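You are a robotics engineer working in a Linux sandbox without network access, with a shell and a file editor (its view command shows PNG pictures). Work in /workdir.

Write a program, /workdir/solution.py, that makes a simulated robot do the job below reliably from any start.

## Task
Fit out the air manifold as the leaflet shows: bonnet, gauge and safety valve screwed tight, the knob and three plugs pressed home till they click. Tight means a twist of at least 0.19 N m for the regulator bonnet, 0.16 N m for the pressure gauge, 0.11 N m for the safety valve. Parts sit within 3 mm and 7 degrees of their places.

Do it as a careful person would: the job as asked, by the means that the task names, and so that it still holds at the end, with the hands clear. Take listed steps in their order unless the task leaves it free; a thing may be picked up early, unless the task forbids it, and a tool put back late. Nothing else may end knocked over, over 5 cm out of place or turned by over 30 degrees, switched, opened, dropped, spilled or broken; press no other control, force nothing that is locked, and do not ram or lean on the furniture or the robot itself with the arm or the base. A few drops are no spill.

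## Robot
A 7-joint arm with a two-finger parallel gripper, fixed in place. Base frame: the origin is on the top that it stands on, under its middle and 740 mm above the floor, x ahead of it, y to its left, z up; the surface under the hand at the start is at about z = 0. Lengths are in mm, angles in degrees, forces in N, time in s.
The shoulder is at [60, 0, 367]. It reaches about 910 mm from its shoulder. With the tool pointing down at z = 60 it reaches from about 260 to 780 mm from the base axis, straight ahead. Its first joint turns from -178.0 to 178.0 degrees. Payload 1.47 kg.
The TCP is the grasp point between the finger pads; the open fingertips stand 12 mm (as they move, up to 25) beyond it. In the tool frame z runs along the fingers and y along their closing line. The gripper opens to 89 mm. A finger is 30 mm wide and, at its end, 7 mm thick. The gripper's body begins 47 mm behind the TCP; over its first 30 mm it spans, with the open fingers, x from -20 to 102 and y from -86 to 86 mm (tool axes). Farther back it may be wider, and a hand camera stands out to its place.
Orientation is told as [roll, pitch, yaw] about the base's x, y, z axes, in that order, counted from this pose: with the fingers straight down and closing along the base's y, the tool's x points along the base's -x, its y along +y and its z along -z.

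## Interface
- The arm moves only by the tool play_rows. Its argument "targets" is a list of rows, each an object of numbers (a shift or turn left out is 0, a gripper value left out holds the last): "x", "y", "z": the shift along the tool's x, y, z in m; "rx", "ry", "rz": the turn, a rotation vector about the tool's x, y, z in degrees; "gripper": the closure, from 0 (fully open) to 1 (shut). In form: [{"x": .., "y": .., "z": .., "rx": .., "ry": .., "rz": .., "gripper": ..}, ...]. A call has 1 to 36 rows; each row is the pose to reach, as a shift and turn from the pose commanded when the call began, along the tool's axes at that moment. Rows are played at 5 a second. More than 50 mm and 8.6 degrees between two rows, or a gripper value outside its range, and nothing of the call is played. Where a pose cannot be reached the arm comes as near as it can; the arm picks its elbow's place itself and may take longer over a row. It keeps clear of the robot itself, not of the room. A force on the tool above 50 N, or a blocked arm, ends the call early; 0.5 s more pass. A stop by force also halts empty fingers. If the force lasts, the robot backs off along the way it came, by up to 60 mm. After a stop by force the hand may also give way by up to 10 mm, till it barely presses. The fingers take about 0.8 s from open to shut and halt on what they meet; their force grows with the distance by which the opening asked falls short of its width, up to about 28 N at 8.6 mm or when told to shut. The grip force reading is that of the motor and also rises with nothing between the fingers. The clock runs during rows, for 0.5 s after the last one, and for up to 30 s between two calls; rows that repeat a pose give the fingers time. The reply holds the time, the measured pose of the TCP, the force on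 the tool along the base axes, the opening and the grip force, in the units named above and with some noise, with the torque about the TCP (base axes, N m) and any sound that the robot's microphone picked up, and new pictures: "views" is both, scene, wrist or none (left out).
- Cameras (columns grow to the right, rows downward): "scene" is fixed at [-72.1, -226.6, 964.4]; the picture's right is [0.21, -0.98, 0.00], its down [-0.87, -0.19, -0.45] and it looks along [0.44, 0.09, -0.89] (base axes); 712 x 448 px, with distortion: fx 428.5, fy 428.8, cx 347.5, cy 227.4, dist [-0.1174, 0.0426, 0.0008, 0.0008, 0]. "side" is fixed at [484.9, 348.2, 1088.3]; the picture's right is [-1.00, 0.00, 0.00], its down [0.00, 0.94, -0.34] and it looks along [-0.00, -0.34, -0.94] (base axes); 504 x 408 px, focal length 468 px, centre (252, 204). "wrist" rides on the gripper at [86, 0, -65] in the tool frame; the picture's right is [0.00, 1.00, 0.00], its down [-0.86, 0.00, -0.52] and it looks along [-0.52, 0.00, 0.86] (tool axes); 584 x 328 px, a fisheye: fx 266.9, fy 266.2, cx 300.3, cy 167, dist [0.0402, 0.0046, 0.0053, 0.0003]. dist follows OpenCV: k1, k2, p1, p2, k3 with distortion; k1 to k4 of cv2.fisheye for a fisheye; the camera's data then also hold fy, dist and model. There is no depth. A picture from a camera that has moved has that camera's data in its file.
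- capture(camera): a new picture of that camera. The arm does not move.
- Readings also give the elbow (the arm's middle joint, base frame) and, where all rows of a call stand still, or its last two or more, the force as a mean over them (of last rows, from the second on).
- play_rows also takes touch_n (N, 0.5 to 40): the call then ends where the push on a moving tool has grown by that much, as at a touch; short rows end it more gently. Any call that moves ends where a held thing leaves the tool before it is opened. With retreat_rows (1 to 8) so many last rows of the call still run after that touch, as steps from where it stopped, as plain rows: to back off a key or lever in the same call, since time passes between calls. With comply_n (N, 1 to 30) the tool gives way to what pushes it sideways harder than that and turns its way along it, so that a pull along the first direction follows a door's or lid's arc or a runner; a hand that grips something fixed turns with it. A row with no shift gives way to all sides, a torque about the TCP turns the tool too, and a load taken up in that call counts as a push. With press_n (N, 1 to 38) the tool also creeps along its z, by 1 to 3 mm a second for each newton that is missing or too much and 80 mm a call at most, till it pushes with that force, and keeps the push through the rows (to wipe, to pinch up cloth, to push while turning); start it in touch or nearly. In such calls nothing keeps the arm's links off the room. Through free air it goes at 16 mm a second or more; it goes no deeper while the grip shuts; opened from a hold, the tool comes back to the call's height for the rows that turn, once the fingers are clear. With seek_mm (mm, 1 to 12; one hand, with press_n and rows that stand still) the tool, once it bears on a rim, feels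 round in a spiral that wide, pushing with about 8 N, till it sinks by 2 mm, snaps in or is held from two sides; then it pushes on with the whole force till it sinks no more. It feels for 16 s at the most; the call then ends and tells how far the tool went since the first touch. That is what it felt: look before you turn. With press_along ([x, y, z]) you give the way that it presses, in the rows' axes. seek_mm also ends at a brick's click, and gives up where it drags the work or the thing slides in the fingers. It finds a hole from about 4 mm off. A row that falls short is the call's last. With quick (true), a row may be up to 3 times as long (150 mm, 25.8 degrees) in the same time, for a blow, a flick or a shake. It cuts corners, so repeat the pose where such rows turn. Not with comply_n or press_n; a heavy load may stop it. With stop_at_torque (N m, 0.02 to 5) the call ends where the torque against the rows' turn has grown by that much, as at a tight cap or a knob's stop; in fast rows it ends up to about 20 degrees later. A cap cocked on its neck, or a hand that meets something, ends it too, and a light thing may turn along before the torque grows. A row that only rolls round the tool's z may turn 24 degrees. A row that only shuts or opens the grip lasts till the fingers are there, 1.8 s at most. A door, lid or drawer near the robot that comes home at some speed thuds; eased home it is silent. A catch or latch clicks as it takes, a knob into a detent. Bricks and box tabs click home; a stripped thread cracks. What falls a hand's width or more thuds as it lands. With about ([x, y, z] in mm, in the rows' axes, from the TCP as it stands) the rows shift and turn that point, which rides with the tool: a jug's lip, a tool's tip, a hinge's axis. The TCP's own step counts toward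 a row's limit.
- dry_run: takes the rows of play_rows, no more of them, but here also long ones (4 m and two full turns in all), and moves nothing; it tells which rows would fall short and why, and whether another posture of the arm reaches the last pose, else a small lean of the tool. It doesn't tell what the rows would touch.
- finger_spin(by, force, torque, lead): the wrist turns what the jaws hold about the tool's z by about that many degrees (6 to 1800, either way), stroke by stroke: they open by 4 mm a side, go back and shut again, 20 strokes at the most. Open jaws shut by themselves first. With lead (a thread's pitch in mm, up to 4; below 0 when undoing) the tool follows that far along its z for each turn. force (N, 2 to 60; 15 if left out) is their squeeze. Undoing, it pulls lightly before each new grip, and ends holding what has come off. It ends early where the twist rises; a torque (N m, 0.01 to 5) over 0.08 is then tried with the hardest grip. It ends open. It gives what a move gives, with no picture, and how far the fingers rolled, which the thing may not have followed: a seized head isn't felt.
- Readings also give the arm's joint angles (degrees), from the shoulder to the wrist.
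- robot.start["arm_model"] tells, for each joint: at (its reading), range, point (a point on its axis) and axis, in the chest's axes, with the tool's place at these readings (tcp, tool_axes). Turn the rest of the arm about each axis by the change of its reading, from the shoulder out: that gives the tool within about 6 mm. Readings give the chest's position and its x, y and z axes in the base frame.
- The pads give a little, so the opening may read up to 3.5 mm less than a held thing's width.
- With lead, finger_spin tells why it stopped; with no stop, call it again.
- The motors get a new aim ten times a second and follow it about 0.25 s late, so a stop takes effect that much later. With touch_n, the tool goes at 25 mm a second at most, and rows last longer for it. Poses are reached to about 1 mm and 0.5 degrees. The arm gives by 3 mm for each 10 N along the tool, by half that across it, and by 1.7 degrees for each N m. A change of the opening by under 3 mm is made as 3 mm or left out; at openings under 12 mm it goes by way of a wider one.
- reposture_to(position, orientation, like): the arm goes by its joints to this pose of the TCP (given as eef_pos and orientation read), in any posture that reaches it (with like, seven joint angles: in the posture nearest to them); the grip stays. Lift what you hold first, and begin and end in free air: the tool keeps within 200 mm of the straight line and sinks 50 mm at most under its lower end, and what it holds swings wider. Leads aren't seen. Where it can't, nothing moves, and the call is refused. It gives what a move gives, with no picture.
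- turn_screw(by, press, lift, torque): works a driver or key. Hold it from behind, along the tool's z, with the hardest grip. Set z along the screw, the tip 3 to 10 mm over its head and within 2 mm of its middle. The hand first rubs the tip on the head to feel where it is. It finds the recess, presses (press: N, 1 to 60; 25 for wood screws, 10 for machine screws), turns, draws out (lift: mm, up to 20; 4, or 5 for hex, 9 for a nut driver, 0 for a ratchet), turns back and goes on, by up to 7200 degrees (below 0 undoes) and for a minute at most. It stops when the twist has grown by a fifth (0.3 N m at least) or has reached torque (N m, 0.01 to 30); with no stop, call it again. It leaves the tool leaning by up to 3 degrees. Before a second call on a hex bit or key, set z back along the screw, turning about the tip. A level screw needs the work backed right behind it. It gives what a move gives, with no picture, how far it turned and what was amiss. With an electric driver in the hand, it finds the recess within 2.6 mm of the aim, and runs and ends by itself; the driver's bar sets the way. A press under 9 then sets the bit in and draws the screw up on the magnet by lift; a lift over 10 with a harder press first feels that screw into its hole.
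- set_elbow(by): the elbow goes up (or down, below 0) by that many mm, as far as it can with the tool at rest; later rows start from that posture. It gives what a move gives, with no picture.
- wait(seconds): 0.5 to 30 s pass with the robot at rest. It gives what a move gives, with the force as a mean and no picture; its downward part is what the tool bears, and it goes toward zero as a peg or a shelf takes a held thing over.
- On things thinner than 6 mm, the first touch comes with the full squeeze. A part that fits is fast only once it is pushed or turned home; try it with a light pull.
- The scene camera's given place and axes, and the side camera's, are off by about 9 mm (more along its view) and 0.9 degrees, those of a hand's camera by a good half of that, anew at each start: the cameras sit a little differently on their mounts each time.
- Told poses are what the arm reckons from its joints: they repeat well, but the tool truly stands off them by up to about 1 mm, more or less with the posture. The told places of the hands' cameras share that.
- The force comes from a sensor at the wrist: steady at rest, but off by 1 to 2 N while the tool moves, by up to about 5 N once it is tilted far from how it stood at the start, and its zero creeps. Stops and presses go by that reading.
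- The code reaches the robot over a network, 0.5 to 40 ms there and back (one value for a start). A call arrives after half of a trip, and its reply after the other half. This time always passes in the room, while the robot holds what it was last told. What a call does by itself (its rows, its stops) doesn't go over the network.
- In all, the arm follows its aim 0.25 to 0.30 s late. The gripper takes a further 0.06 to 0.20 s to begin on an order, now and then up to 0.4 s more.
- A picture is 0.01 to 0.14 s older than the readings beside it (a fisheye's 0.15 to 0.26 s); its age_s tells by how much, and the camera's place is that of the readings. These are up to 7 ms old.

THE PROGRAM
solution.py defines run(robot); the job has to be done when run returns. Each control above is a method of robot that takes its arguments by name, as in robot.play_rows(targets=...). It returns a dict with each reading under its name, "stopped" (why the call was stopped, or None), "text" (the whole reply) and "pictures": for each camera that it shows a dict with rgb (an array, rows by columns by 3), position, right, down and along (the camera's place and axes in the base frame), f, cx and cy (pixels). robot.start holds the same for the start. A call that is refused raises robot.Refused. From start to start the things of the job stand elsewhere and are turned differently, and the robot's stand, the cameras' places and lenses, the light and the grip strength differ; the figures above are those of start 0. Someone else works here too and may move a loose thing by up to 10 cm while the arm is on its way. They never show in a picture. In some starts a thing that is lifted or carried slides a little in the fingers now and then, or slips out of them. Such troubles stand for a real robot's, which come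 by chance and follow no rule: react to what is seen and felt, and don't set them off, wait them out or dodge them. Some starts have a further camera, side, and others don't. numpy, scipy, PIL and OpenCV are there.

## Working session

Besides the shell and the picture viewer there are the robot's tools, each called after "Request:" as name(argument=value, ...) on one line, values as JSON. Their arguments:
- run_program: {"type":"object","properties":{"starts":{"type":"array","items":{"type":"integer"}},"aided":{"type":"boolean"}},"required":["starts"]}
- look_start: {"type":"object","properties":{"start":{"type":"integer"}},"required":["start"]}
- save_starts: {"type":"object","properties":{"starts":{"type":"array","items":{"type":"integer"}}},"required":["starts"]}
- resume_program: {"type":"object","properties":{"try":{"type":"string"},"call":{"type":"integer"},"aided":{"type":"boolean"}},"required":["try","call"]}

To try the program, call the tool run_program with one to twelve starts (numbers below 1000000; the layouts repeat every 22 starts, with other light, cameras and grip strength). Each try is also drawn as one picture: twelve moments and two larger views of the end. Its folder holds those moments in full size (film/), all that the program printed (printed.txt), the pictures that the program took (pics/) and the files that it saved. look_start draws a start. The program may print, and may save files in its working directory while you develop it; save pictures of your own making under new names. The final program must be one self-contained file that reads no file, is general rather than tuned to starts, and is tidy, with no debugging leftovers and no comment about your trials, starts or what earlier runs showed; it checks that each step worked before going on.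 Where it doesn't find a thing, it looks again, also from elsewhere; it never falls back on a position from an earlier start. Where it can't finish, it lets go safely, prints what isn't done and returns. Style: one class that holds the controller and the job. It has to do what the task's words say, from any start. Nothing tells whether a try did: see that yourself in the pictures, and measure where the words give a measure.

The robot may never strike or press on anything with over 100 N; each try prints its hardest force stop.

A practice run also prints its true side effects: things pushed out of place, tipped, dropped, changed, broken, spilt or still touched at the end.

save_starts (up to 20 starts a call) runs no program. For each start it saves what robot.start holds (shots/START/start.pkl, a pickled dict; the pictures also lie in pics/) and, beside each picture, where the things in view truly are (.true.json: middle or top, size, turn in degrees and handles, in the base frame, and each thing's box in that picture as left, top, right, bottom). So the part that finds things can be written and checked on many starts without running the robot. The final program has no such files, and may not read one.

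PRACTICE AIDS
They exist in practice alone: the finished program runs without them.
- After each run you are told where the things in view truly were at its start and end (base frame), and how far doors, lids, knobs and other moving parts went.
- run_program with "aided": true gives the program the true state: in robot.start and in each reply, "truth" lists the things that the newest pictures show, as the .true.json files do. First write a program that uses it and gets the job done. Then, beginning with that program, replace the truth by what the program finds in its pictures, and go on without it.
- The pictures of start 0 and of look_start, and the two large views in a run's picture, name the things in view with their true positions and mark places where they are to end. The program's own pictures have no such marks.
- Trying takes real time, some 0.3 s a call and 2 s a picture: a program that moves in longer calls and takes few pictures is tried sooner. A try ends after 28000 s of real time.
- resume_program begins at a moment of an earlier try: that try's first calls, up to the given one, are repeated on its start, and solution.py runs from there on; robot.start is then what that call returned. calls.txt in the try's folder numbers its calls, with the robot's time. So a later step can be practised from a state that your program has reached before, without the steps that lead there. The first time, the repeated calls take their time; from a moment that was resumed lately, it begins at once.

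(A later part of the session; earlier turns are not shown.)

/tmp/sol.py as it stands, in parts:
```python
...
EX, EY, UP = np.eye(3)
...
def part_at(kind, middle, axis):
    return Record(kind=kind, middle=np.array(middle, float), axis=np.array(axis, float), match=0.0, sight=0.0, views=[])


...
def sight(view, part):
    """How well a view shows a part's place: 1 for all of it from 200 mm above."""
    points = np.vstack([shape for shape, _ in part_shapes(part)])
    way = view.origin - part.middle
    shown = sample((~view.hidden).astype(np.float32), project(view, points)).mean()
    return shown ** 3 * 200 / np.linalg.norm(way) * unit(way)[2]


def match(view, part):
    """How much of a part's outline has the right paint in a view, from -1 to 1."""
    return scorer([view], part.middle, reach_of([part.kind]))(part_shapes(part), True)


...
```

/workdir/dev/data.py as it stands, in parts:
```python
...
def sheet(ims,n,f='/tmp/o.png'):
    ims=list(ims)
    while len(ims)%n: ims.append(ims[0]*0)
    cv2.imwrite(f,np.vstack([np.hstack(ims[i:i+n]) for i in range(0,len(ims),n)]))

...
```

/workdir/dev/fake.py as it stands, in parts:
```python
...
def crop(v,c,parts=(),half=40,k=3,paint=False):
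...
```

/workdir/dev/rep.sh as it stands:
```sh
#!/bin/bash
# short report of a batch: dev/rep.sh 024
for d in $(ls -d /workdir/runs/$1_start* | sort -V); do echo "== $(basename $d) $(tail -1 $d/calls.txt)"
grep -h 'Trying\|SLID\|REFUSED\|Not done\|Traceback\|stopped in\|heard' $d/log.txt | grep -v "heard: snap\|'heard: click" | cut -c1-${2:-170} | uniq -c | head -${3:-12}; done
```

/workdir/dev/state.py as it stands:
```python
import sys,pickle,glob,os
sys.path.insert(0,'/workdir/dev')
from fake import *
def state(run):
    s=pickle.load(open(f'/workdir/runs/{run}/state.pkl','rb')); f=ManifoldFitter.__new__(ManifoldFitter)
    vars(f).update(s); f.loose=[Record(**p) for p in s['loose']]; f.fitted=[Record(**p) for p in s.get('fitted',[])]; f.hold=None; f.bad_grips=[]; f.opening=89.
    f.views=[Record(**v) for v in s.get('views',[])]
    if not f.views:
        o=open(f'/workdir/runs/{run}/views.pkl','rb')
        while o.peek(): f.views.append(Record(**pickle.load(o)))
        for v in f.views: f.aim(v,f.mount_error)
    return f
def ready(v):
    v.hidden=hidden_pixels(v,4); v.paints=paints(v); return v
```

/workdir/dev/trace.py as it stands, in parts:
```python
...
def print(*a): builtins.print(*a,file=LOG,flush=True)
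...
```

View /tmp/o.png

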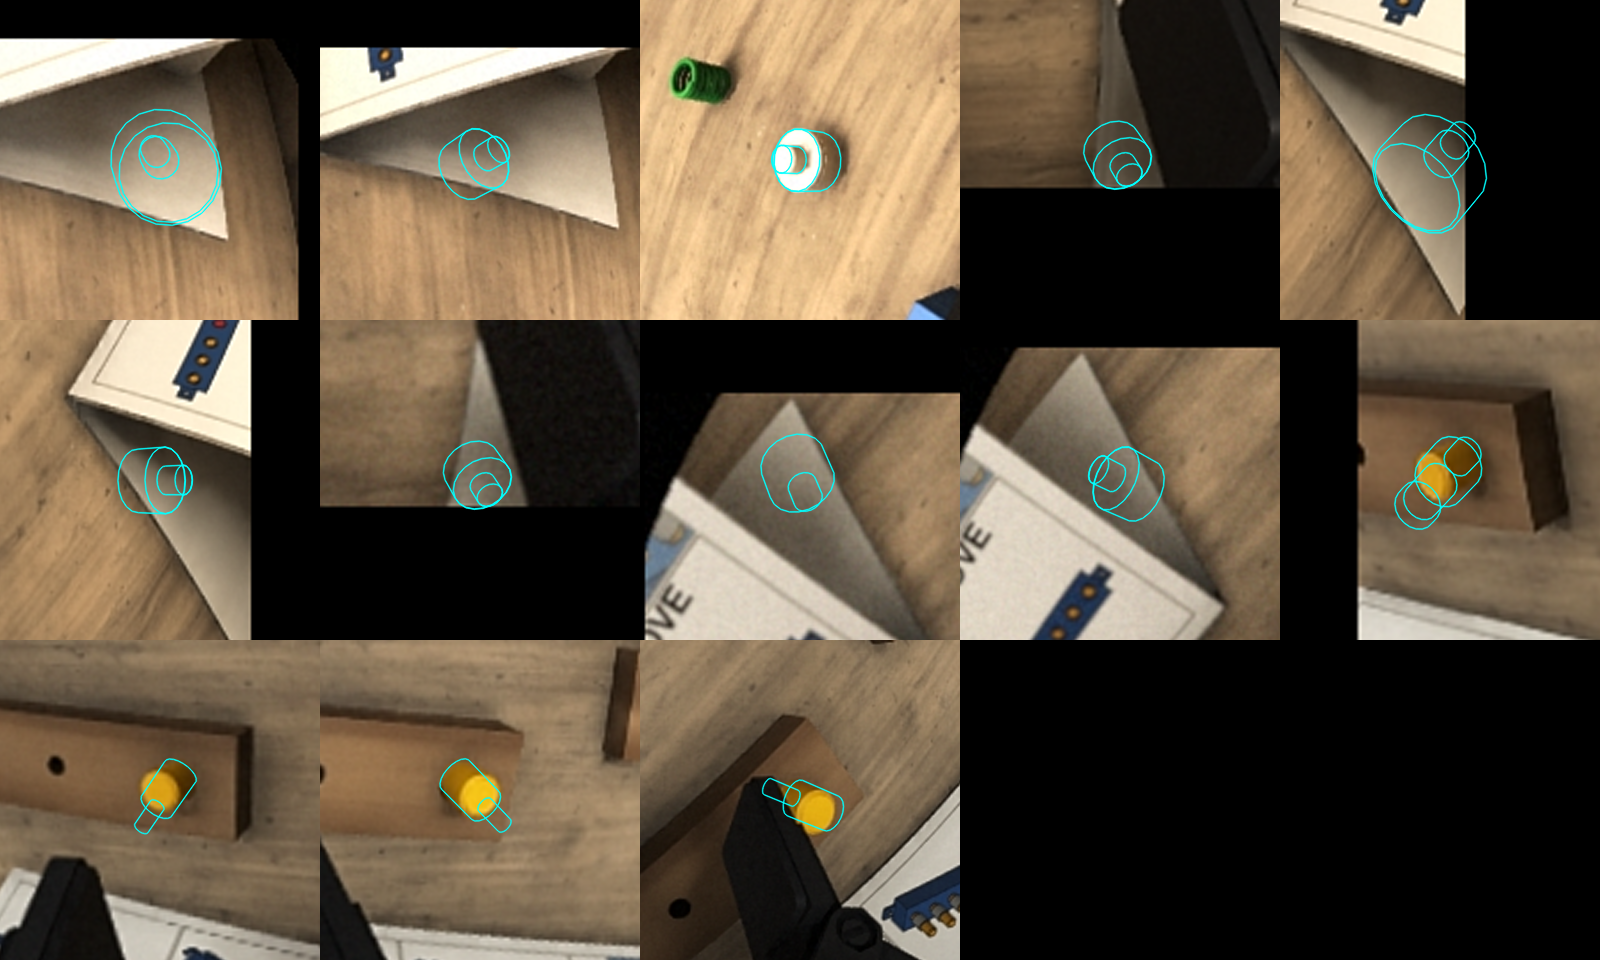

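Request:
run_program(starts=[44,45,47,48,49,50,51,52,53,54], aided=true)

```text
start 44: the program ran to its end; ended at 1214 s after 846 calls; force stops 0; side effects: none; picture: runs/026_start44/film.png
truly, at the start (base frame, mm): valve poppet middle [406.0, -177.0, 18.0], turned -11.0 degrees; nylon piston middle [567.0, 6.0, 13.0], turned -9.0 degrees; coil spring middle [568.0, 90.0, 14.0], turned -77.0 degrees; spring seat middle [720.0, -205.0, 9.0], turned -56.0 degrees; regulator bonnet middle [842.0, -142.0, 21.0], turned -124.0 degrees; regulator knob middle [431.0, -48.0, 10.0], turned -147.0 degrees; pressure gauge middle [644.0, -153.0, 21.0], turned -179.0 degrees; safety valve middle [306.0, -55.0, 11.0], turned 162.0 degrees; blanking plug middle [194.0, -32.0, 9.0], turned -152.0 degrees; blanking plug middle [64.0, -251.0, 9.0], turned 57.0 degrees; blanking plug middle [227.0, -300.0, 9.0], turned -51.0 degrees
truly, at the end (base frame, mm): valve poppet middle [525.0, -110.0, 40.0], turned -102.0 degrees; nylon piston middle [526.0, -110.0, 59.0], turned -70.0 degrees; coil spring middle [526.0, -110.0, 76.0], turned -144.0 degrees; regulator bonnet middle [525.0, -110.0, 76.0], turned 38.0 degrees; regulator knob middle [525.0, -110.0, 115.0], turned 108.0 degrees; pressure gauge middle [455.0, -110.0, 45.0], turned 78.0 degrees; safety valve middle [395.0, -110.0, 50.0], turned -106.0 degrees; blanking plug middle [350.0, -110.0, 65.0], turned 60.0 degrees; blanking plug middle [270.0, -110.0, 65.0], turned 76.0 degrees; blanking plug middle [310.0, -110.0, 65.0], turned -86.0 degrees; plug block middle [270.0, -230.0, 12.0], turned 180.0 degrees; drilled block middle [550.0, -230.0, 9.0], turned 180.0 degrees; leaflet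 middle [368.0, -449.0, 133.0], turned 176.0 degrees
Done: the manifold is fitted out.
 calls 846 t 1213.7 cpu 57 MB 337

start 45: the program ran to its end; ended at 1340 s after 924 calls; force stops 0; side effects: none; picture: runs/026_start45/film.png
truly, at the start (base frame, mm): valve poppet middle [829.0, 130.0, 18.0], turned -180.0 degrees; nylon piston middle [500.0, 123.0, 13.0], turned 70.0 degrees; coil spring middle [423.0, 245.0, 14.0], turned -149.0 degrees; spring seat middle [463.0, 311.0, 9.0], turned 27.0 degrees; regulator bonnet middle [684.0, 375.0, 21.0], turned -78.0 degrees; regulator knob middle [388.0, 210.0, 10.0], turned -139.0 degrees; pressure gauge middle [539.0, 424.0, 21.0], turned 149.0 degrees; safety valve middle [543.0, 297.0, 11.0], turned 160.0 degrees; blanking plug middle [287.0, 196.0, 9.0], turned -176.0 degrees; blanking plug middle [556.0, 41.0, 9.0], turned 89.0 degrees; blanking plug middle [281.0, -140.0, 9.0], turned -145.0 degrees; leaflet middle [602.0, -151.0, 133.0], turned -136.0 degrees; plug block middle [424.0, -42.0, 12.0], turned -135.0 degrees
truly, at the end (base frame, mm): valve poppet middle [520.0, 223.0, 40.0], turned -107.0 degrees; nylon piston middle [521.0, 223.0, 59.0], turned 24.0 degrees; coil spring middle [521.0, 224.0, 76.0], turned -165.0 degrees; spring seat middle [520.0, 224.0, 90.0], turned -2.0 degrees; regulator bonnet middle [520.0, 223.0, 76.0], turned 85.0 degrees; regulator knob middle [520.0, 223.0, 115.0], turned -169.0 degrees; pressure gauge middle [470.0, 173.0, 45.0], turned 37.0 degrees; safety valve middle [428.0, 131.0, 50.0], turned -43.0 degrees; blanking plug middle [396.0, 99.0, 65.0], turned -59.0 degrees; blanking plug middle [368.0, 71.0, 65.0], turned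 -105.0 degrees; blanking plug middle [340.0, 42.0, 65.0], turned -65.0 degrees; plug block middle [424.0, -42.0, 12.0], turned -135.0 degrees; leaflet middle [602.0, -151.0, 133.0], turned -136.0 degrees; drilled block middle [622.0, 156.0, 9.0], turned -135.0 degrees
Done: the manifold is fitted out.
 calls 923 t 1339.6 cpu 66 MB 337

start 47: the program ran to its end; ended at 1221 s after 841 calls; force stops 0; side effects: none; picture: runs/026_start47/film.png
truly, at the start (base frame, mm): valve poppet middle [234.0, -391.0, 18.0], turned 142.0 degrees; nylon piston middle [674.0, -363.0, 13.0], turned 6.0 degrees; coil spring middle [467.0, -151.0, 14.0], turned -72.0 degrees; spring seat middle [327.0, -68.0, 9.0], turned 108.0 degrees; regulator bonnet middle [541.0, 6.0, 21.0], turned 151.0 degrees; regulator knob middle [67.0, -179.0, 10.0], turned -114.0 degrees; pressure gauge middle [659.0, -219.0, 21.0], turned -76.0 degrees; safety valve middle [302.0, -347.0, 11.0], turned 89.0 degrees; blanking plug middle [-4.0, -346.0, 9.0], turned 162.0 degrees; blanking plug middle [270.0, -117.0, 9.0], turned -131.0 degrees; blanking plug middle [215.0, -277.0, 9.0], turned -107.0 degrees
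truly, at the end (base frame, mm): valve poppet middle [425.0, -210.0, 40.0], turned 142.0 degrees; nylon piston middle [426.0, -210.0, 59.0], turned 7.0 degrees; coil spring middle [425.0, -210.0, 76.0], turned -177.0 degrees; spring seat middle [425.0, -210.0, 90.0], turned 4.0 degrees; regulator bonnet middle [425.0, -210.0, 76.0], turned 153.0 degrees; regulator knob middle [425.0, -210.0, 115.0], turned 7.0 degrees; pressure gauge middle [355.0, -210.0, 45.0], turned -25.0 degrees; safety valve middle [295.0, -210.0, 50.0], turned -87.0 degrees; blanking plug middle [170.0, -210.0, 65.0], turned -74.0 degrees; blanking plug middle [250.0, -210.0, 65.0], turned 45.0 degrees; blanking plug middle [210.0, -210.0, 65.0], turned -120.0 degrees; plug block middle [170.0, -330.0, 12.0], turned 180.0 degrees; drilled block middle [450.0, -330.0, 9.0], turned 180.0 degrees; leaflet middle [398.0, -548.0, 133.0], turned -177.0 degrees
Done: the manifold is fitted out.
 calls 841 t 1220.7 cpu 56 MB 333

start 48: the program ran to its end; ended at 1222 s after 867 calls; force stops 1, the hardest at 50 N; side effects: none; picture: runs/026_start48/film.png
truly, at the start (base frame, mm): valve poppet middle [445.0, 307.0, 18.0], turned 14.0 degrees; nylon piston middle [567.0, 614.0, 13.0], turned 131.0 degrees; coil spring middle [322.0, 374.0, 14.0], turned -167.0 degrees; spring seat middle [510.0, 322.0, 9.0], turned 166.0 degrees; regulator bonnet middle [588.0, 454.0, 21.0], turned -109.0 degrees; regulator knob middle [258.0, 353.0, 10.0], turned 153.0 degrees; pressure gauge middle [675.0, 323.0, 21.0], turned -51.0 degrees; safety valve middle [595.0, 366.0, 17.0], turned 151.0 degrees; blanking plug middle [271.0, 59.0, 9.0], turned -106.0 degrees; blanking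 plug middle [451.0, 56.0, 9.0], turned -139.0 degrees; blanking plug middle [459.0, 139.0, 9.0], turned 163.0 degrees
truly, at the end (base frame, mm): nylon piston middle [520.0, 435.0, 59.0], turned 146.0 degrees; coil spring middle [520.0, 435.0, 76.0], turned 43.0 degrees; spring seat middle [520.0, 435.0, 90.0], turned 151.0 degrees; regulator bonnet middle [520.0, 435.0, 76.0], turned -103.0 degrees; regulator knob middle [520.0, 435.0, 115.0], turned 152.0 degrees; pressure gauge middle [470.0, 385.0, 45.0], turned -118.0 degrees; safety valve middle [428.0, 343.0, 50.0], turned -47.0 degrees; blanking plug middle [340.0, 255.0, 65.0], turned 120.0 degrees; blanking plug middle [368.0, 283.0, 65.0], turned 120.0 degrees; blanking plug middle [396.0, 311.0, 65.0], turned 118.0 degrees; plug block middle [424.0, 170.0, 12.0], turned -135.0 degrees; drilled block middle [651.0, 360.0, 9.0], turned -125.0 degrees; leaflet middle [704.0, 118.0, 133.0], turned -132.0 degrees
Done: the manifold is fitted out.
 calls 867 t 1221.7 cpu 60 MB 332

start 49: the program ran to its end; ended at 1225 s after 866 calls; force stops 0; side effects: none; picture: runs/026_start49/film.png
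truly, at the start (base frame, mm): valve poppet middle [390.0, 64.0, 18.0], turned -46.0 degrees; nylon piston middle [600.0, 340.0, 13.0], turned -164.0 degrees; coil spring middle [690.0, 362.0, 14.0], turned 41.0 degrees; spring seat middle [597.0, 96.0, 9.0], turned -164.0 degrees; regulator bonnet middle [518.0, 261.0, 21.0], turned -120.0 degrees; regulator knob middle [259.0, 205.0, 10.0], turned -72.0 degrees; pressure gauge middle [414.0, 381.0, 21.0], turned 158.0 degrees; safety valve middle [434.0, -29.0, 11.0], turned -71.0 degrees; blanking plug middle [327.0, 229.0, 9.0], turned -4.0 degrees; blanking plug middle [326.0, 6.0, 9.0], turned -161.0 degrees; blanking plug middle [227.0, -192.0, 9.0], turned 57.0 degrees; leaflet middle [667.0, -29.0, 133.0], turned -128.0 degrees; drilled block middle [578.0, 174.0, 9.0], turned -130.0 degrees; plug block middle [371.0, -40.0, 12.0], turned -134.0 degrees
truly, at the end (base frame, mm): valve poppet middle [449.0, 223.0, 40.0], turned -61.0 degrees; nylon piston middle [449.0, 223.0, 59.0], turned 167.0 degrees; coil spring middle [448.0, 222.0, 76.0], turned -34.0 degrees; spring seat middle [448.0, 223.0, 90.0], turned -65.0 degrees; regulator bonnet middle [449.0, 223.0, 76.0], turned 167.0 degrees; regulator knob middle [449.0, 223.0, 115.0], turned -147.0 degrees; pressure gauge middle [400.0, 173.0, 45.0], turned 90.0 degrees; safety valve middle [357.0, 131.0, 50.0], turned -34.0 degrees; blanking plug middle [325.0, 99.0, 65.0], turned 105.0 degrees; blanking plug middle [297.0, 71.0, 65.0], turned 133.0 degrees; blanking plug middle [269.0, 42.0, 65.0], turned -93.0 degrees; plug block middle [371.0, -40.0, 12.0], turned -134.0 degrees; drilled block middle [578.0, 174.0, 9.0], turned -130.0 degrees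; leaflet middle [667.0, -29.0, 133.0], turned -128.0 degrees
Done: the manifold is fitted out.
 calls 865 t 1224.7 cpu 67 MB 337

start 50: the program ran to its end; ended at 1432 s after 1083 calls; force stops 0; side effects: none; picture: runs/026_start50/film.png
truly, at the start (base frame, mm): valve poppet middle [126.0, 300.0, 18.0], turned -58.0 degrees; nylon piston middle [190.0, 674.0, 13.0], turned -144.0 degrees; coil spring middle [402.0, 503.0, 14.0], turned -2.0 degrees; spring seat middle [307.0, 395.0, 9.0], turned 11.0 degrees; regulator bonnet middle [48.0, 591.0, 21.0], turned -97.0 degrees; regulator knob middle [168.0, 112.0, 10.0], turned -42.0 degrees; pressure gauge middle [-13.0, 443.0, 21.0], turned 157.0 degrees; safety valve middle [375.0, 654.0, 11.0], turned -79.0 degrees; blanking plug middle [247.0, 173.0, 9.0], turned -122.0 degrees; blanking plug middle [169.0, 339.0, 9.0], turned 73.0 degrees; blanking plug middle [300.0, 60.0, 9.0], turned -26.0 degrees; leaflet middle [534.0, 242.0, 133.0], turned -104.0 degrees; drilled block middle [338.0, 543.0, 9.0], turned -92.0 degrees; plug block middle [330.0, 220.0, 12.0], turned -90.0 degrees
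truly, at the end (base frame, mm): nylon piston middle [210.0, 475.0, 59.0], turned 36.0 degrees; coil spring middle [210.0, 475.0, 76.0], turned -92.0 degrees; spring seat middle [210.0, 476.0, 90.0], turned -49.0 degrees; regulator bonnet middle [210.0, 475.0, 76.0], turned -32.0 degrees; regulator knob middle [-20.0, 645.0, 10.0], turned -30.0 degrees; pressure gauge middle [-13.0, 443.0, 21.0], turned 157.0 degrees; safety valve middle [375.0, 654.0, 11.0], turned -79.0 degrees; blanking plug middle [40.0, 504.0, 9.0], turned -61.0 degrees; blanking plug middle [97.0, 463.0, 9.0], turned -148.0 degrees; blanking plug middle [300.0, 60.0, 9.0], turned -26.0 degrees; drilled block middle [338.0, 543.0, 9.0], turned -92.0 degrees; plug block middle [330.0, 220.0, 12.0], turned -90.0 degrees; leaflet middle [534.0, 242.0, 133.0], turned -104.0 degrees
Not done: knob, gauge, valve, plug, plug, plug (the knob was not in its place).
 calls 1083 t 1431.8 cpu 61 MB 332

start 51: the program ran to its end; ended at 1511 s after 1061 calls; force stops 0; side effects: none; picture: runs/026_start51/film.png
truly, at the start (base frame, mm): valve poppet middle [408.0, 411.0, 18.0], turned 14.0 degrees; nylon piston middle [202.0, 579.0, 13.0], turned 53.0 degrees; coil spring middle [434.0, 645.0, 14.0], turned -133.0 degrees; spring seat middle [214.0, 634.0, 9.0], turned -43.0 degrees; regulator bonnet middle [20.0, 498.0, 21.0], turned -34.0 degrees; regulator knob middle [79.0, 259.0, 10.0], turned -164.0 degrees; pressure gauge middle [360.0, 702.0, 21.0], turned -41.0 degrees; safety valve middle [168.0, 462.0, 11.0], turned -87.0 degrees; blanking plug middle [290.0, 372.0, 9.0], turned 170.0 degrees; blanking plug middle [291.0, 19.0, 9.0], turned -34.0 degrees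; blanking plug middle [370.0, 368.0, 9.0], turned -108.0 degrees; plug block middle [330.0, 220.0, 12.0], turned -90.0 degrees; leaflet middle [546.0, 357.0, 133.0], turned -86.0 degrees; drilled block middle [330.0, 500.0, 9.0], turned -90.0 degrees
truly, at the end (base frame, mm): valve poppet middle [210.0, 475.0, 40.0], turned -106.0 degrees; nylon piston middle [210.0, 475.0, 59.0], turned -37.0 degrees; coil spring middle [210.0, 475.0, 76.0], turned -134.0 degrees; spring seat middle [210.0, 476.0, 90.0], turned 137.0 degrees; regulator bonnet middle [210.0, 475.0, 76.0], turned -23.0 degrees; regulator knob middle [210.0, 475.0, 115.0], turned -75.0 degrees; pressure gauge middle [210.0, 405.0, 45.0], turned -113.0 degrees; safety valve middle [210.0, 345.0, 50.0], turned -152.0 degrees; blanking plug middle [210.0, 260.0, 65.0], turned -42.0 degrees; blanking plug middle [210.0, 220.0, 65.0], turned -29.0 degrees; blanking plug middle [210.0, 300.0, 65.0], turned 136.0 degrees; plug block middle [330.0, 220.0, 12.0], turned -90.0 degrees; drilled block middle [330.0, 500.0, 9.0], turned -90.0 degrees; leaflet middle [546.0, 357.0, 133.0], turned -86.0 degrees
Done: the manifold is fitted out.
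 calls 1059 t 1511.3 cpu 85 MB 337

start 52: the program ran to its end; ended at 1293 s after 894 calls; force stops 0; side effects: none; picture: runs/026_start52/film.png
truly, at the start (base frame, mm): valve poppet middle [359.0, 268.0, 18.0], turned -118.0 degrees; nylon piston middle [291.0, 131.0, 13.0], turned -42.0 degrees; coil spring middle [610.0, 299.0, 14.0], turned -124.0 degrees; spring seat middle [568.0, 242.0, 9.0], turned 145.0 degrees; regulator bonnet middle [669.0, 361.0, 21.0], turned -178.0 degrees; regulator knob middle [240.0, 26.0, 10.0], turned -167.0 degrees; pressure gauge middle [487.0, 371.0, 21.0], turned -43.0 degrees; safety valve middle [749.0, 189.0, 11.0], turned 27.0 degrees; blanking plug middle [500.0, 265.0, 9.0], turned -111.0 degrees; blanking plug middle [440.0, 40.0, 9.0], turned 129.0 degrees; blanking plug middle [241.0, -106.0, 9.0], turned -107.0 degrees; plug block middle [424.0, -43.0, 12.0], turned -135.0 degrees; drilled block middle [622.0, 155.0, 9.0], turned -135.0 degrees; leaflet middle [612.0, -94.0, 133.0], turned -135.0 degrees
truly, at the end (base frame, mm): valve poppet middle [520.0, 223.0, 40.0], turned -178.0 degrees; nylon piston middle [520.0, 223.0, 59.0], turned -102.0 degrees; coil spring middle [520.0, 223.0, 76.0], turned 116.0 degrees; spring seat middle [521.0, 223.0, 90.0], turned -139.0 degrees; regulator bonnet middle [520.0, 223.0, 76.0], turned 10.0 degrees; regulator knob middle [520.0, 223.0, 115.0], turned 57.0 degrees; pressure gauge middle [470.0, 173.0, 45.0], turned -116.0 degrees; safety valve middle [428.0, 131.0, 50.0], turned -43.0 degrees; blanking plug middle [396.0, 99.0, 65.0], turned -127.0 degrees; blanking plug middle [340.0, 42.0, 65.0], turned 142.0 degrees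; blanking plug middle [368.0, 71.0, 65.0], turned -59.0 degrees; plug block middle [424.0, -43.0, 12.0], turned -135.0 degrees; leaflet middle [612.0, -94.0, 133.0], turned -135.0 degrees; drilled block middle [622.0, 155.0, 9.0], turned -135.0 degrees
Done: the manifold is fitted out.
 calls 894 t 1292.5 cpu 73 MB 333

start 53: the program ran to its end; ended at 1194 s after 815 calls; force stops 0; side effects: none; picture: runs/026_start53/film.png
truly, at the start (base frame, mm): valve poppet middle [416.0, 483.0, 18.0], turned 132.0 degrees; nylon piston middle [88.0, 463.0, 13.0], turned -55.0 degrees; coil spring middle [85.0, 397.0, 14.0], turned 76.0 degrees; spring seat middle [34.0, 713.0, 9.0], turned 38.0 degrees; regulator bonnet middle [131.0, 569.0, 21.0], turned -88.0 degrees; regulator knob middle [152.0, 212.0, 10.0], turned 54.0 degrees; pressure gauge middle [119.0, 675.0, 21.0], turned 117.0 degrees; safety valve middle [396.0, 429.0, 11.0], turned -107.0 degrees; blanking plug middle [260.0, 544.0, 9.0], turned -166.0 degrees; blanking plug middle [258.0, 393.0, 9.0], turned 40.0 degrees; blanking plug middle [144.0, 340.0, 9.0], turned 150.0 degrees; plug block middle [348.0, 316.0, 12.0], turned -92.0 degrees; leaflet middle [554.0, 533.0, 133.0], turned -94.0 degrees; drilled block middle [330.0, 600.0, 9.0], turned -90.0 degrees
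truly, at the end (base frame, mm): valve poppet middle [210.0, 575.0, 40.0], turned 42.0 degrees; nylon piston middle [210.0, 576.0, 59.0], turned -174.0 degrees; coil spring middle [210.0, 576.0, 76.0], turned 31.0 degrees; spring seat middle [211.0, 576.0, 90.0], turned 9.0 degrees; regulator bonnet middle [210.0, 575.0, 76.0], turned 123.0 degrees; regulator knob middle [210.0, 575.0, 115.0], turned -111.0 degrees; pressure gauge middle [210.0, 505.0, 45.0], turned 81.0 degrees; safety valve middle [210.0, 445.0, 50.0], turned 155.0 degrees; blanking plug middle [210.0, 400.0, 65.0], turned -30.0 degrees; blanking plug middle [210.0, 320.0, 65.0], turned 150.0 degrees; blanking plug middle [210.0, 360.0, 65.0], turned 171.0 degrees; plug block middle [348.0, 316.0, 12.0], turned -92.0 degrees; drilled block middle [330.0, 600.0, 9.0], turned -90.0 degrees; leaflet middle [554.0, 533.0, 133.0], turned -94.0 degrees
Done: the manifold is fitted out.
 calls 815 t 1194.3 cpu 54 MB 337

start 54: the program ran to its end; ended at 1421 s after 977 calls; force stops 0; side effects: none; picture: runs/026_start54/film.png
truly, at the start (base frame, mm): valve poppet middle [770.0, 173.0, 18.0], turned -24.0 degrees; nylon piston middle [303.0, 235.0, 13.0], turned -63.0 degrees; coil spring middle [534.0, 434.0, 14.0], turned 112.0 degrees; spring seat middle [676.0, 363.0, 9.0], turned -12.0 degrees; regulator bonnet middle [784.0, 309.0, 21.0], turned -15.0 degrees; regulator knob middle [352.0, 138.0, 10.0], turned -82.0 degrees; pressure gauge middle [461.0, 356.0, 21.0], turned -174.0 degrees; safety valve middle [610.0, 227.0, 11.0], turned 154.0 degrees; blanking plug middle [397.0, -153.0, 9.0], turned 27.0 degrees; blanking plug middle [172.0, -92.0, 9.0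], turned -107.0 degrees; blanking plug middle [213.0, 43.0, 9.0], turned 164.0 degrees; plug block middle [389.0, -78.0, 12.0], turned -135.0 degrees; drilled block middle [587.0, 120.0, 9.0], turned -135.0 degrees; leaflet middle [596.0, -185.0, 133.0], turned -138.0 degrees
truly, at the end (base frame, mm): valve poppet middle [485.0, 187.0, 40.0], turned -130.0 degrees; nylon piston middle [485.0, 187.0, 59.0], turned 163.0 degrees; coil spring middle [484.0, 187.0, 76.0], turned -69.0 degrees; spring seat middle [484.0, 187.0, 90.0], turned -132.0 degrees; regulator bonnet middle [484.0, 187.0, 76.0], turned -32.0 degrees; regulator knob middle [484.0, 187.0, 115.0], turned -171.0 degrees; pressure gauge middle [435.0, 138.0, 45.0], turned -45.0 degrees; safety valve middle [392.0, 95.0, 50.0], turned -75.0 degrees; blanking plug middle [333.0, 35.0, 65.0], turned 98.0 degrees; blanking plug middle [304.0, 7.0, 65.0], turned 132.0 degrees; blanking plug middle [361.0, 64.0, 65.0], turned -84.0 degrees; plug block middle [389.0, -78.0, 12.0], turned -135.0 degrees; drilled block middle [587.0, 120.0, 9.0], turned -135.0 degrees; leaflet middle [596.0, -185.0, 133.0], turned -138.0 degrees
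Done: the manifold is fitted out.
 calls 976 t 1421.2 cpu 77 MB 337
```

```bash
cd /workdir; tail -12 /tmp/mon.txt | tr '\n' ';'; echo; dev/rep.sh 026 150 9; echo; grep -n "knob" runs/026_start50/log.txt | grep -v "bring\|last_look\|secure" | cut -c1-260 | head -24
```

```text
20:08:10 1799 0.15;20:10:10 1776 0.07;20:12:10 1775 0.22;20:14:10 1779 0.14;20:16:10 1768 0.05;20:18:10 1770 0.25;20:20:10 1635 0.29;20:22:10 1171 0.04;20:24:10 1003 0.12;20:26:10 698 0.06;20:28:10 551 0.08;20:30:10 363 0.01;
== 026_start44 846 1213.7 s play_rows
      1 Trying again: the spring is no longer there.
== 026_start45 923 1339.6 s play_rows
      1 Trying again: the held thing left the tool; the commanded pose is now the measured one.
      1 Trying again: the poppet was not in its place.
      1    REFUSED reposture_to it found no way there; nothing moved
== 026_start47 841 1220.7 s play_rows
== 026_start48 867 1221.7 s play_rows
      1     SLID w 36.8 TRUE [588.0, 456.0, 80.0] d[ 0.2 -1.9  0.8] tilt 94 expect tilt 95 tool [-0.8  0.2  1.9]
      1     SLID w 36.8 TRUE [263.0, 506.0, 101.0] d[ 2.4 -0.9  0.9] tilt 1 expect tilt 0 tool [ 0.5 -0.5  2.6]
      2 Trying again: the plug does not click home.
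      1 #854 t1205 press(<plug [339.4 254.   64.5] ax[  0   0 100] m0.00> 40) RAISED RuntimeError('stopped in row 16: the force on the tool passed its limit a
      1 #844 t1205 secure(<plug [339.4 254.   64.5] ax[  0   0 100] m0.00>) RAISED RuntimeError('stopped in row 16: the force on the tool passed its limit at 
      1 Trying again: stopped in row 16: the force on the tool passed its limit at 50 N (the readings are from after the stop); the commanded pose is now the 
== 026_start49 865 1224.7 s play_rows
      1     SLID w 23.5 TRUE [448.0, 222.0, 139.0] d[0.9 1.5 0.8] tilt 3 expect tilt 0 tool [-1.2  1.2  0.8]
      1    REFUSED reposture_to it found no way there; nothing moved
== 026_start50 1083 1431.8 s play_rows
      1 Trying again: the bonnet is no longer there.
      1    #411 reposture_to the held thing left the tool; the commanded pose is now the measured one ['heard: thud'] [-0.2, -1.0, 0.1]
      1 Trying again: the held thing left the tool; the commanded pose is now the measured one.
      1     SLID w 37.6 TRUE [120.0, 645.0, 70.0] d[-0.7 -0.2 -0. ] tilt 180 expect tilt 0 tool [ 0.4 -0.2  0.5]
      1     SLID w 37.6 TRUE [120.0, 645.0, 70.0] d[-0.   0.1 -0.3] tilt 180 expect tilt 0 tool [-0.1  0.1 -0.3]
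      1     SLID w 37.6 TRUE [210.0, 475.0, 166.0] d[ 0.1 -0.1  0.4] tilt 180 expect tilt 0 tool [-0.1 -0.1  0.4]
      1 Trying again: the knob does not go in.
      1     SLID w 37.6 TRUE [-21.0, 645.0, 70.0] d[ 0.2 -0.6 -0.3] tilt 180 expect tilt 0 tool [-0.2 -0.6 -0.3]
      1 Trying again: the knob was not in its place.
== 026_start51 1059 1511.3 s play_rows
      1    REFUSED reposture_to it found no way there; nothing moved
      1    #275 play_rows stopped in row 1: the arm was blocked (arm near the robot's body); the commanded pose is now the measured one [] [-0.2, 0.0, 0.0]
      1 #243 t380 bring(seat 0) RAISED RuntimeError("stopped in row 1: the arm was blocked (arm near the robot's body); the commanded pose is now the measured
      1 Trying again: stopped in row 1: the arm was blocked (arm near the robot's body); the commanded pose is now the measured one.
      1    REFUSED reposture_to it found no way there; nothing moved
      1    #369 reposture_to the held thing left the tool; the commanded pose is now the measured one ['heard: thud'] [-0.3, -0.2, -0.4]
      1 Trying again: the held thing left the tool; the commanded pose is now the measured one.
      1 Trying again: the bonnet was not in its place.
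      1    #756 play_rows stopped in row 6: the held thing left the tool; the commanded pose is now the measured one [] [-0.1, -0.1, 0.0]
== 026_start52 894 1292.5 s play_rows
      1     SLID w 20.3 TRUE [519.0, 223.0, 126.0] d[ 1.1 -2.  -0.3] tilt 0 expect tilt 0 tool [-1.1 -2.  -0.3]
      1 Trying again: no grip fits the seat.
      1     SLID w 38.0 TRUE [669.0, 361.0, 81.0] d[ 2.4 -1.7 -0.2] tilt 95 expect tilt 95 tool [-1.8 -1.7 -1.5]
      1     SLID w 38.0 TRUE [520.0, 223.0, 166.0] d[ 0.7 -1.7 -0.7] tilt 0 expect tilt 0 tool [ 1.8  0.3 -0.8]
      1     SLID w 38.9 TRUE [520.0, 223.0, 167.0] d[ 0.3 -1.9 -0.7] tilt 0 expect tilt 0 tool [-1.5  1.2 -0.7]
== 026_start53 815 1194.3 s play_rows
      1     SLID w 18.0 TRUE [-21.0, 463.0, 69.0] d[1.1 2.1 0.3] tilt 90 expect tilt 90 tool [ 2.4 -0.1  0.3]
== 026_start54 976 1421.2 s play_rows
      1     SLID w 11.9 TRUE [770.0, 173.0, 78.0] d[-1.3 -1.6 -0.2] tilt 0 expect tilt 0 tool [-2.   0.2  0.1]
      1     SLID w 11.9 TRUE [485.0, 188.0, 90.0] d[-1.9 -1.   0.1] tilt 1 expect tilt 0 tool [ 1.9 -1.   0.1]
      1     SLID w 27.4 TRUE [485.0, 188.0, 109.0] d[-2.  -1.1  0.4] tilt 0 expect tilt 0 tool [-2.  -1.2  0.4]
      1     SLID w 24.1 TRUE [676.0, 363.0, 69.0] d[-1.8 -1.3  0.2] tilt 0 expect tilt 0 tool [-1.4  1.8  0.2]
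      1     SLID w 38.2 TRUE [784.0, 310.0, 81.0] d[-0.8 -2.4  0.5] tilt 95 expect tilt 95 tool [-0.2 -2.5  0.5]
      1     SLID w 38.5 TRUE [484.0, 188.0, 167.0] d[-1.5 -1.2 -0.7] tilt 0 expect tilt 0 tool [-1.8 -0.7 -0.7]
      1     SLID w 43.6 TRUE [439.0, 441.0, 80.0] d[-1.4 -1.5  0.7] tilt 180 expect tilt 180 tool [ 0.1 -1.8  1.2]
      1    REFUSED reposture_to it found no way there; nothing moved

75:TRUE [168.0, 112.0, 10.0] d[ 0.2 -0.2  0. ] tilt 0 #390-398 t566 inspect(<knob [168.2 111.5  10. ] ax[  0   0 100] m0.92>) -> <knob [168.2 111.8  10. ] ax[  0   0 100] m0.92>
76:#398-398 t566 plan(<knob [168.2 111.8  10. ] ax[  0   0 100] m0.92> [209.6 475.    0.1] 100) -> (<grip sl-30 w39.0 c14 tipH13> <at [170.8 113.4  33.2] q[ 40   4   0 162   7  44   3] op48.0 c29> <at [-18.  643.1  33.2] q[92 46  0 95 51 33 79] op53.0 c58>)
83:TRUE [409.0, 498.0, 20.0] d[ 0.  -0.3 -0.5] tilt 90 #414-422 t598 inspect(<knob [408.8 498.6  19.5] ax[ 72 -70   0] m0.91>) -> <knob [409.  497.7  19.5] ax[ 71 -70   0] m0.90>
84:#422-422 t598 plan(<knob [409.  497.7  19.5] ax[ 71 -70   0] m0.90> [209.6 475.    0.1] 100) -> (<grip sl100 w39.0 c4 tipH11> <at [407.1 499.5  34.7] q[ 58  46   0  90 -13  47 112] op53.0 c3> <at [298.4 387.4  34.7] q[ 61  25   0 127 -15  35 134] op53.0 c43
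88:TRUE [298.0, 385.0, 20.0] d[-0.1 -0.3 -0.5] tilt 90 #441-447 t630 inspect(<knob [299.8 385.1  19.5] ax[ 50 -87   0] m1.00>) -> <knob [297.9 384.7  19.5] ax[ 51 -86   0] m0.91>
89:#447-447 t630 plan(<knob [297.9 384.7  19.5] ax[ 51 -86   0] m0.91> [209.6 475.    0.1] 200) -> (<grip sl60 w39.0 c24 tipH15> <at [306.7 369.8  36.7] q[ 49  22   0 135  67  31  47] op53.0 c10> <at [102.1 644.8  27.3] q[104  70   0  60 -58  81 131] op53.0 c5
94:TRUE [120.0, 645.0, 10.0] d[-0.1  0.3  0. ] tilt 180 #470-477 t670 inspect(<knob [119.3 644.8  10. ] ax[  0   0 100] m1.00>) -> <knob [119.9 645.3  10. ] ax[  0   0 100] m0.92>
95:#477-477 t670 plan(<knob [119.9 645.3  10. ] ax[  0   0 100] m0.92> [209.6 475.    0.1] 300) -> (<grip sl0 w39.0 c4 tipH5> <at [119.9 645.3  29. ] q[85 52  0 79  0 49 25] op53.0 c2> <final [209.6 475.  135.5] q[ 73  17   0 121   0  42  73] op53.0 c12>)
100:p11.8 p11.8 p11.9 p12.0 p11.9 p11.7 p11.9 p12.0 p11.8 p12.0 p11.8 p11.9 p11.9 p11.9 p11.8 p11.8 p11.9 p12.0 p11.8 p12.0 p11.7 p11.9 p11.8 p11.9 p12.0 p11.9 p11.7 p11.7 p11.9 p11.9 p11.9 p11.9 p11.8 p11.9 p11.9 p11.8 p11.7 #489 t821 put_in(<final [209.6 475
102:Trying again: the knob does not go in.
105:#612-616 t842 touch_top(<knob [209.6 475.  115.4] ax[  0   0 100] m0.00>) -> -6.07
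107:Trying again: the knob was not in its place.
108:TRUE [-20.0, 645.0, 10.0] d[-0.3  0.   0. ] tilt 180 #617-625 t853 inspect(<knob [-20.7 644.6  10. ] ax[  0   0 100] m1.00>) -> <knob [-20.3 645.   10. ] ax[  0   0 100] m0.93>
109:#625-625 t853 plan(<knob [-20.3 645.   10. ] ax[  0   0 100] m0.93> [209.6 475.    0.1] 100) -> (<grip sl0 w39.0 c4 tipH5> <at [-20.3 645.   29. ] q[97 53  0 78  0 49 37] op53.0 c7> <final [209.6 475.  135.5] q[ 73  17   0 121   0  42 148] op53.0 c7>)
114:p11.9 p11.8 p11.8 p11.8 p11.7 p11.9 p11.6 p11.8 p11.7 p11.7 p12.0 p11.7 p11.7 p11.9 p11.7 p11.7 p11.7 p12.0 p12.0 p11.7 p11.7 p11.8 p11.8 p11.8 p11.7 p11.7 p11.7 p11.8 p11.8 p11.7 p11.9 p11.7 p11.8 p11.9 p11.9 p11.8 p11.9 #636 t1007 put_in(<final [209.6 47
116:Trying again: the knob does not go in.
119:#760-765 t1030 touch_top(<knob [209.6 475.  115.4] ax[  0   0 100] m0.00>) -> -5.77
121:Trying again: the knob was not in its place.
123:TRUE [300.0, 385.0, 10.0] d[0.2 0.1 0. ] tilt 180 #786-792 t1062 inspect(<knob [299.8 385.1  10. ] ax[  0   0 100] m1.00>) -> <knob [300.2 385.1  10. ] ax[  0   0 100] m0.93>
124:#792-792 t1062 plan(<knob [300.2 385.1  10. ] ax[  0   0 100] m0.93> [209.6 475.    0.1] 100) -> (<grip sl0 w39.0 c4 tipH5> <at [300.2 385.1  29. ] q[ 58  23   0 132   0  25  -2] op53.0 c10> <final [209.6 475.  135.5] q[ 73  17   0 121   0  42 148] op53.0 
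129:p12.0 p11.8 p12.2 p11.8 p11.6 p12.0 p11.9 p11.9 p11.7 p11.8 p12.1 p12.0 p11.8 p11.7 p11.8 p11.9 p11.8 p11.7 p11.9 p11.9 p11.8 p11.9 p11.8 p11.7 p12.0 p11.8 p11.8 p11.9 p11.9 p11.8 p11.6 p11.9 p11.7 p11.8 p11.8 p11.8 p11.7 #804 t1220 put_in(<final [209.6 47
131:Trying again: the knob does not go in.
134:#930-935 t1242 touch_top(<knob [209.6 475.  115.4] ax[  0   0 100] m0.00>) -> -5.87
136:Trying again: the knob was not in its place.
```

```bash
cd /workdir && grep -A22 "bring(plug 215)" runs/026_start48/log.txt | grep -v last_look | cut -c1-250; tail -12 runs/026_start48/log.txt | cut -c1-250; echo; grep -h "touch_top(<plug" runs/026*/log.txt | sed 's/.*-> //' | tr '\n' ' '; echo; grep -h -o "^\(s[-0-9.]*/p[-0-9.]* \)*" runs/026*/log.txt | tr '\n' '|'
```

```text
#763-791 t1106 bring(plug 215) -> None
#791-797 t1115 touch_top(<plug [367.7 282.3  64.5] ax[  0   0 100] m0.00>) -> 4.96
#797-801 t1122 press(<plug [367.7 282.3  64.5] ax[  0   0 100] m0.00> 35) -> False
#801-805 t1130 press(<plug [367.7 282.3  64.5] ax[  0   0 100] m0.00> 40) -> False
#791 t1130 secure(<plug [367.7 282.3  64.5] ax[  0   0 100] m0.00>) RAISED RuntimeError('the plug does not click home')
Trying again: the plug does not click home.
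#806-811 t1137 touch_top(<plug [367.7 282.3  64.5] ax[  0   0 100] m0.00>) -> 3.76
   #812 play_rows stopped in row 19: the force on the tool changed by as much as was asked; the commanded pose now lies on the row's line, as far along as the tool got ['heard: snap'] [-0.1, 0.0, 1.8]
#811-815 t1145 press(<plug [367.7 282.3  64.5] ax[  0   0 100] m0.00> 35) -> True
#806-816 t1146 secure(<plug [367.7 282.3  64.5] ax[  0   0 100] m0.00>) -> None
TRUE [271.0, 59.0, 9.0] d[-0.4  0.3  0. ] tilt 90 #816-822 t1152 inspect(<plug [269.7  59.2   9. ] ax[35 94  0] m0.80>) -> <plug [270.6  59.3   9. ] ax[28 96  0] m0.77>
#822-822 t1152 plan(<plug [270.6  59.3   9. ] ax[28 96  0] m0.77> [339.4 254.   -0.5] 100) -> (<grip sl50 w18 c20 tipH22> <at [275.7  76.9  30.8] q[ 38  15   0 150 -28  53 -11] op32 c11> <final [328.5 272.8  88.3] q[ 66  26   0 123 -41  71 155] op23 
#822-834 t1170 take -> None
s6.8/p0.1 #834-844 t1186 put_in -> None
#816-844 t1186 bring(plug 255) -> None
#844-850 t1194 touch_top(<plug [339.4 254.   64.5] ax[  0   0 100] m0.00>) -> 4.86
#850-854 t1201 press(<plug [339.4 254.   64.5] ax[  0   0 100] m0.00> 35) -> False
   #855 play_rows stopped in row 16: the force on the tool passed its limit at 50 N (the readings are from after the stop); the commanded pose is now the measured one ['heard: snap'] [-1.3, -0.2, 1.8]
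#854 t1205 press(<plug [339.4 254.   64.5] ax[  0   0 100] m0.00> 40) RAISED RuntimeError('stopped in row 16: the force on the tool passed its limit at 50 N (the readings are from after the stop); the commanded pose is now the measured one')
#844 t1205 secure(<plug [339.4 254.   64.5] ax[  0   0 100] m0.00>) RAISED RuntimeError('stopped in row 16: the force on the tool passed its limit at 50 N (the readings are from after the stop); the commanded pose is now the measured one')
Trying again: stopped in row 16: the force on the tool passed its limit at 50 N (the readings are from after the stop); the commanded pose is now the measured one.
#856-861 t1213 touch_top(<plug [339.4 254.   64.5] ax[  0   0 100] m0.00>) -> 0.26
s6.8/p0.1 #834-844 t1186 put_in -> None
#816-844 t1186 bring(plug 255) -> None
#844-850 t1194 touch_top(<plug [339.4 254.   64.5] ax[  0   0 100] m0.00>) -> 4.86
#850-854 t1201 press(<plug [339.4 254.   64.5] ax[  0   0 100] m0.00> 35) -> False
   #855 play_rows stopped in row 16: the force on the tool passed its limit at 50 N (the readings are from after the stop); the commanded pose is now the measured one ['heard: snap'] [-1.3, -0.2, 1.8]
#854 t1205 press(<plug [339.4 254.   64.5] ax[  0   0 100] m0.00> 40) RAISED RuntimeError('stopped in row 16: the force on the tool passed its limit at 50 N (the readings are from after the stop); the commanded pose is now the measured one')
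#844 t1205 secure(<plug [339.4 254.   64.5] ax[  0   0 100] m0.00>) RAISED RuntimeError('stopped in row 16: the force on the tool passed its limit at 50 N (the readings are from after the stop); the commanded pose is now the measured one')
Trying again: stopped in row 16: the force on the tool passed its limit at 50 N (the readings are from after the stop); the commanded pose is now the measured one.
#856-861 t1213 touch_top(<plug [339.4 254.   64.5] ax[  0   0 100] m0.00>) -> 0.26
#861-865 t1220 press(<plug [339.4 254.   64.5] ax[  0   0 100] m0.00> 35) -> True
#856-866 t1221 secure(<plug [339.4 254.   64.5] ax[  0   0 100] m0.00>) -> None
Done: the manifold is fitted out.

4.92 4.82 4.42 5.06 4.86 4.96 3.76 4.66 4.46 5.06 3.76 4.96 3.76 4.86 0.26 5.35 5.05 5.05 4.67 4.77 4.87 5.29 4.79 4.89 4.88 4.68 4.48 3.98 4.28 4.08 
s6.8/p0.0 |s9.7/p-0.0 |s6.5/p-0.5 |s6.4/p-0.1 |s6.8/p-0.2 |s6.0/p-0.7 |s6.3/p-0.9 |s7.3/p-0.1 |s6.6/p-0.1 |s6.7/p-0.1 |s6.8/p-0.1 |s6.8/p0.1 |s6.0/p-0.8 |s9.9/p-0.5 |s6.0/p-0.9 |s6.9/p-0.7 |s5.9/p-0.7 |s9.0/p-0.9 |s9.4/p9.0 s9.5/p9.1 s10.4/p-0.5 |s6.3/p-1.0 |s6.5/p-0.2 |s5.3/p-1.5 |s6.7/p-0.0 |s7.5/p-1.0 |s10.5/p10.1 s7.1/p0.1 |s6.6/p-0.3 |s9.3/p-0.5 |
```

```bash
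cd /workdir && grep -h -B2 -A1 REFUSED runs/026_start{45,49,51,54}/log.txt | cut -c1-300; grep -B3 -A4 "no grip fits the seat')" runs/026_start52/log.txt | cut -c1-250 | head -12
```

```text
#174-176 t252 last_look -> ([ 0.1 -0.   0. ] R)
#171-183 t261 take -> None
   REFUSED reposture_to it found no way there; nothing moved
#183-197 t280 put_down -> None
--
s6.0/p-0.9 #840-851 t1202 put_in -> None
#822-851 t1202 bring(plug 255) -> None
   REFUSED reposture_to it found no way there; nothing moved
#851-859 t1215 touch_top(<plug [269.3  42.4  64.6] ax[  0   0 100] m0.00>) -> 5.05
--
#243-250 t346 inspect(<seat [214.5 633.1   9. ] ax[  0   0 100] m0.90>) -> None
#250-258 t356 inspect(<seat [136.8 -37.9  12. ] ax[ 10 -99   0] m0.48>) -> None
   REFUSED reposture_to it found no way there; nothing moved
   #275 play_rows stopped in row 1: the arm was blocked (arm near the robot's body); the commanded pose is now the measured one [] [-0.2, 0.0, 0.0]
--
#275-280 t389 touch_top(<spring [210.3 474.5  75.6] ax[  0   0 100] m0.00>) -> 0.27
#275-281 t391 secure(<spring [210.3 474.5  75.6] ax[  0   0 100] m0.00>) -> None
   REFUSED reposture_to it found no way there; nothing moved
TRUE [214.0, 634.0, 9.0] d[ 1.  -0.7  0. ] tilt 0 #284-294 t407 inspect(<seat [214.2 632.4   9. ] ax[  0   0 100] m0.82>) -> <seat [215.  633.3   9. ] ax[  0   0 100] m0.85>
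--
    SLID w 43.6 TRUE [439.0, 441.0, 80.0] d[-1.4 -1.5  0.7] tilt 180 expect tilt 180 tool [ 0.1 -1.8  1.2]
#426-437 t642 take -> None
   REFUSED reposture_to it found no way there; nothing moved
#437-451 t661 put_down -> None
#208-213 t297 touch_top(<spring [520.3 221.2  75.6] ax[  0   0 100] m0.00>) -> 0.19
#208-214 t298 secure(<spring [520.3 221.2  75.6] ax[  0   0 100] m0.00>) -> None
TRUE [568.0, 242.0, 9.0] d[-0.5 -2.   0. ] tilt 0 #214-220 t305 inspect(<seat [568.  240.4   9. ] ax[  0   0 100] m0.84>) -> <seat [567.5 240.    9. ] ax[  0   0 100] m0.46>
#220 t305 plan(<seat [567.5 240.    9. ] ax[  0   0 100] m0.46> [520.3 221.2  -0.4] 100) RAISED RuntimeError('no grip fits the seat')
#214 t305 bring(seat 0) RAISED RuntimeError('no grip fits the seat')
Trying again: no grip fits the seat.
#220-226 t319 touch_top(<spring [520.3 221.2  75.6] ax[  0   0 100] m0.00>) -> 0.09
#220-227 t320 secure(<spring [520.3 221.2  75.6] ax[  0   0 100] m0.00>) -> None
TRUE [568.0, 242.0, 9.0] d[ 0.1 -1.6  0. ] tilt 0 #227-233 t327 inspect(<seat [567.5 240.    9. ] ax[  0   0 100] m0.46>) -> <seat [568.1 240.4   9. ] ax[  0   0 100] m0.59>
```

```bash
cd /workdir && sed -n '243,283p' runs/026_start51/calls.txt | awk '{printf "%s:%s ",$1,substr($4,1,4)}'; echo; cat > /tmp/t9.py <<'E'
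import sys; sys.path.insert(0,'/workdir/dev')
from state import *
ims=[]
f=state('026_start51')
for v in f.views:
    if 243<v.call<296: print(v.call,v.joints.round(),v.tool[0].round(),v.opening)
c=np.array([214,634,9.]); p=part_at('seat',c,UP)
for v in f.views:
    if 243<v.call<251 or 284<v.call<295: ready(v); ims+=[crop(v,c,[p],60,2),crop(v,c,[],60,2,True)]; print(match(v,p),sight(v,p))
c=np.array([136.8,-37.9,12])
for v in f.views:
    if 250<v.call<259: ready(v); ims+=[crop(v,c,[],60,2)]
f=state('026_start52'); c=np.array([567.5,240,9.]); p=part_at('seat',c,UP)
for v in f.views:
    if 214<v.call<221: ready(v); ims+=[crop(v,c,[p],60,2),crop(v,c,[],60,2,True)]; print(match(v,p),sight(v,p))
sheet(ims,6)
E
python3 /tmp/t9.py
```

```text
243:play 244:repo 245:wait 246:capt 247:repo 248:repo 249:wait 250:capt 251:repo 252:repo 253:wait 254:capt 255:repo 256:repo 257:wait 258:capt 259:repo 260:wait 261:capt 262:repo 263:wait 264:capt 265:repo 266:wait 267:capt 268:repo 269:wait 270:capt 271:repo 272:play 273:play 274:play 275:play 276:play 277:repo 278:play 279:play 280:play 281:play 282:repo 283:wait 
246 [ 84.  55.   0.  70. -21.  58.  34.] [190. 654. 115.] 0.0
250 [ 82.  43.   0.  93. -25.  41. 161.] [192. 613. 116.] 0.0
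254 [ 20.  12. -35. 156.   4.  57. 155.] [199. -56. 103.] 0.0
258 [ 34.   7.  -0. 164. -19.  55. 170.] [177.  16. 100.] 0.0
261 [-17.  -4.  -2. 152.  -5.  74. 160.] [214. -72. 178.] 0.0
264 [-16.  -8.  -1. 152.   4.  70. 156.] [252. -46. 185.] 0.0
267 [ 42. -35.  35. 171.  -6.  42.  73.] [203. 202. 193.] 0.0
270 [ 83.  11.   2. 137.  -5.  68.  88.] [ 99. 274. 153.] 0.0
284 [  78.   14.    0.  125.    2.   41. -103.] [151. 474. 187.] 0.0
287 [ 76.  52.   1.  75.  -1.  52. -13.] [214. 647. 119.] 0.0
294 [105.  52.  -7.  97. 103. -32.  -1.] [171. 582.  98.] 0.0
0.7065819774780676 0.8285077406530269
0.10267118729002017 0.8211261565776375
0.7505658130738768 0.8285640614477672
0.8642424175624668 0.8190469728887648
0.8013957948947913 0.8222302353337004
0.6043553354872249 0.8274913230510655
```

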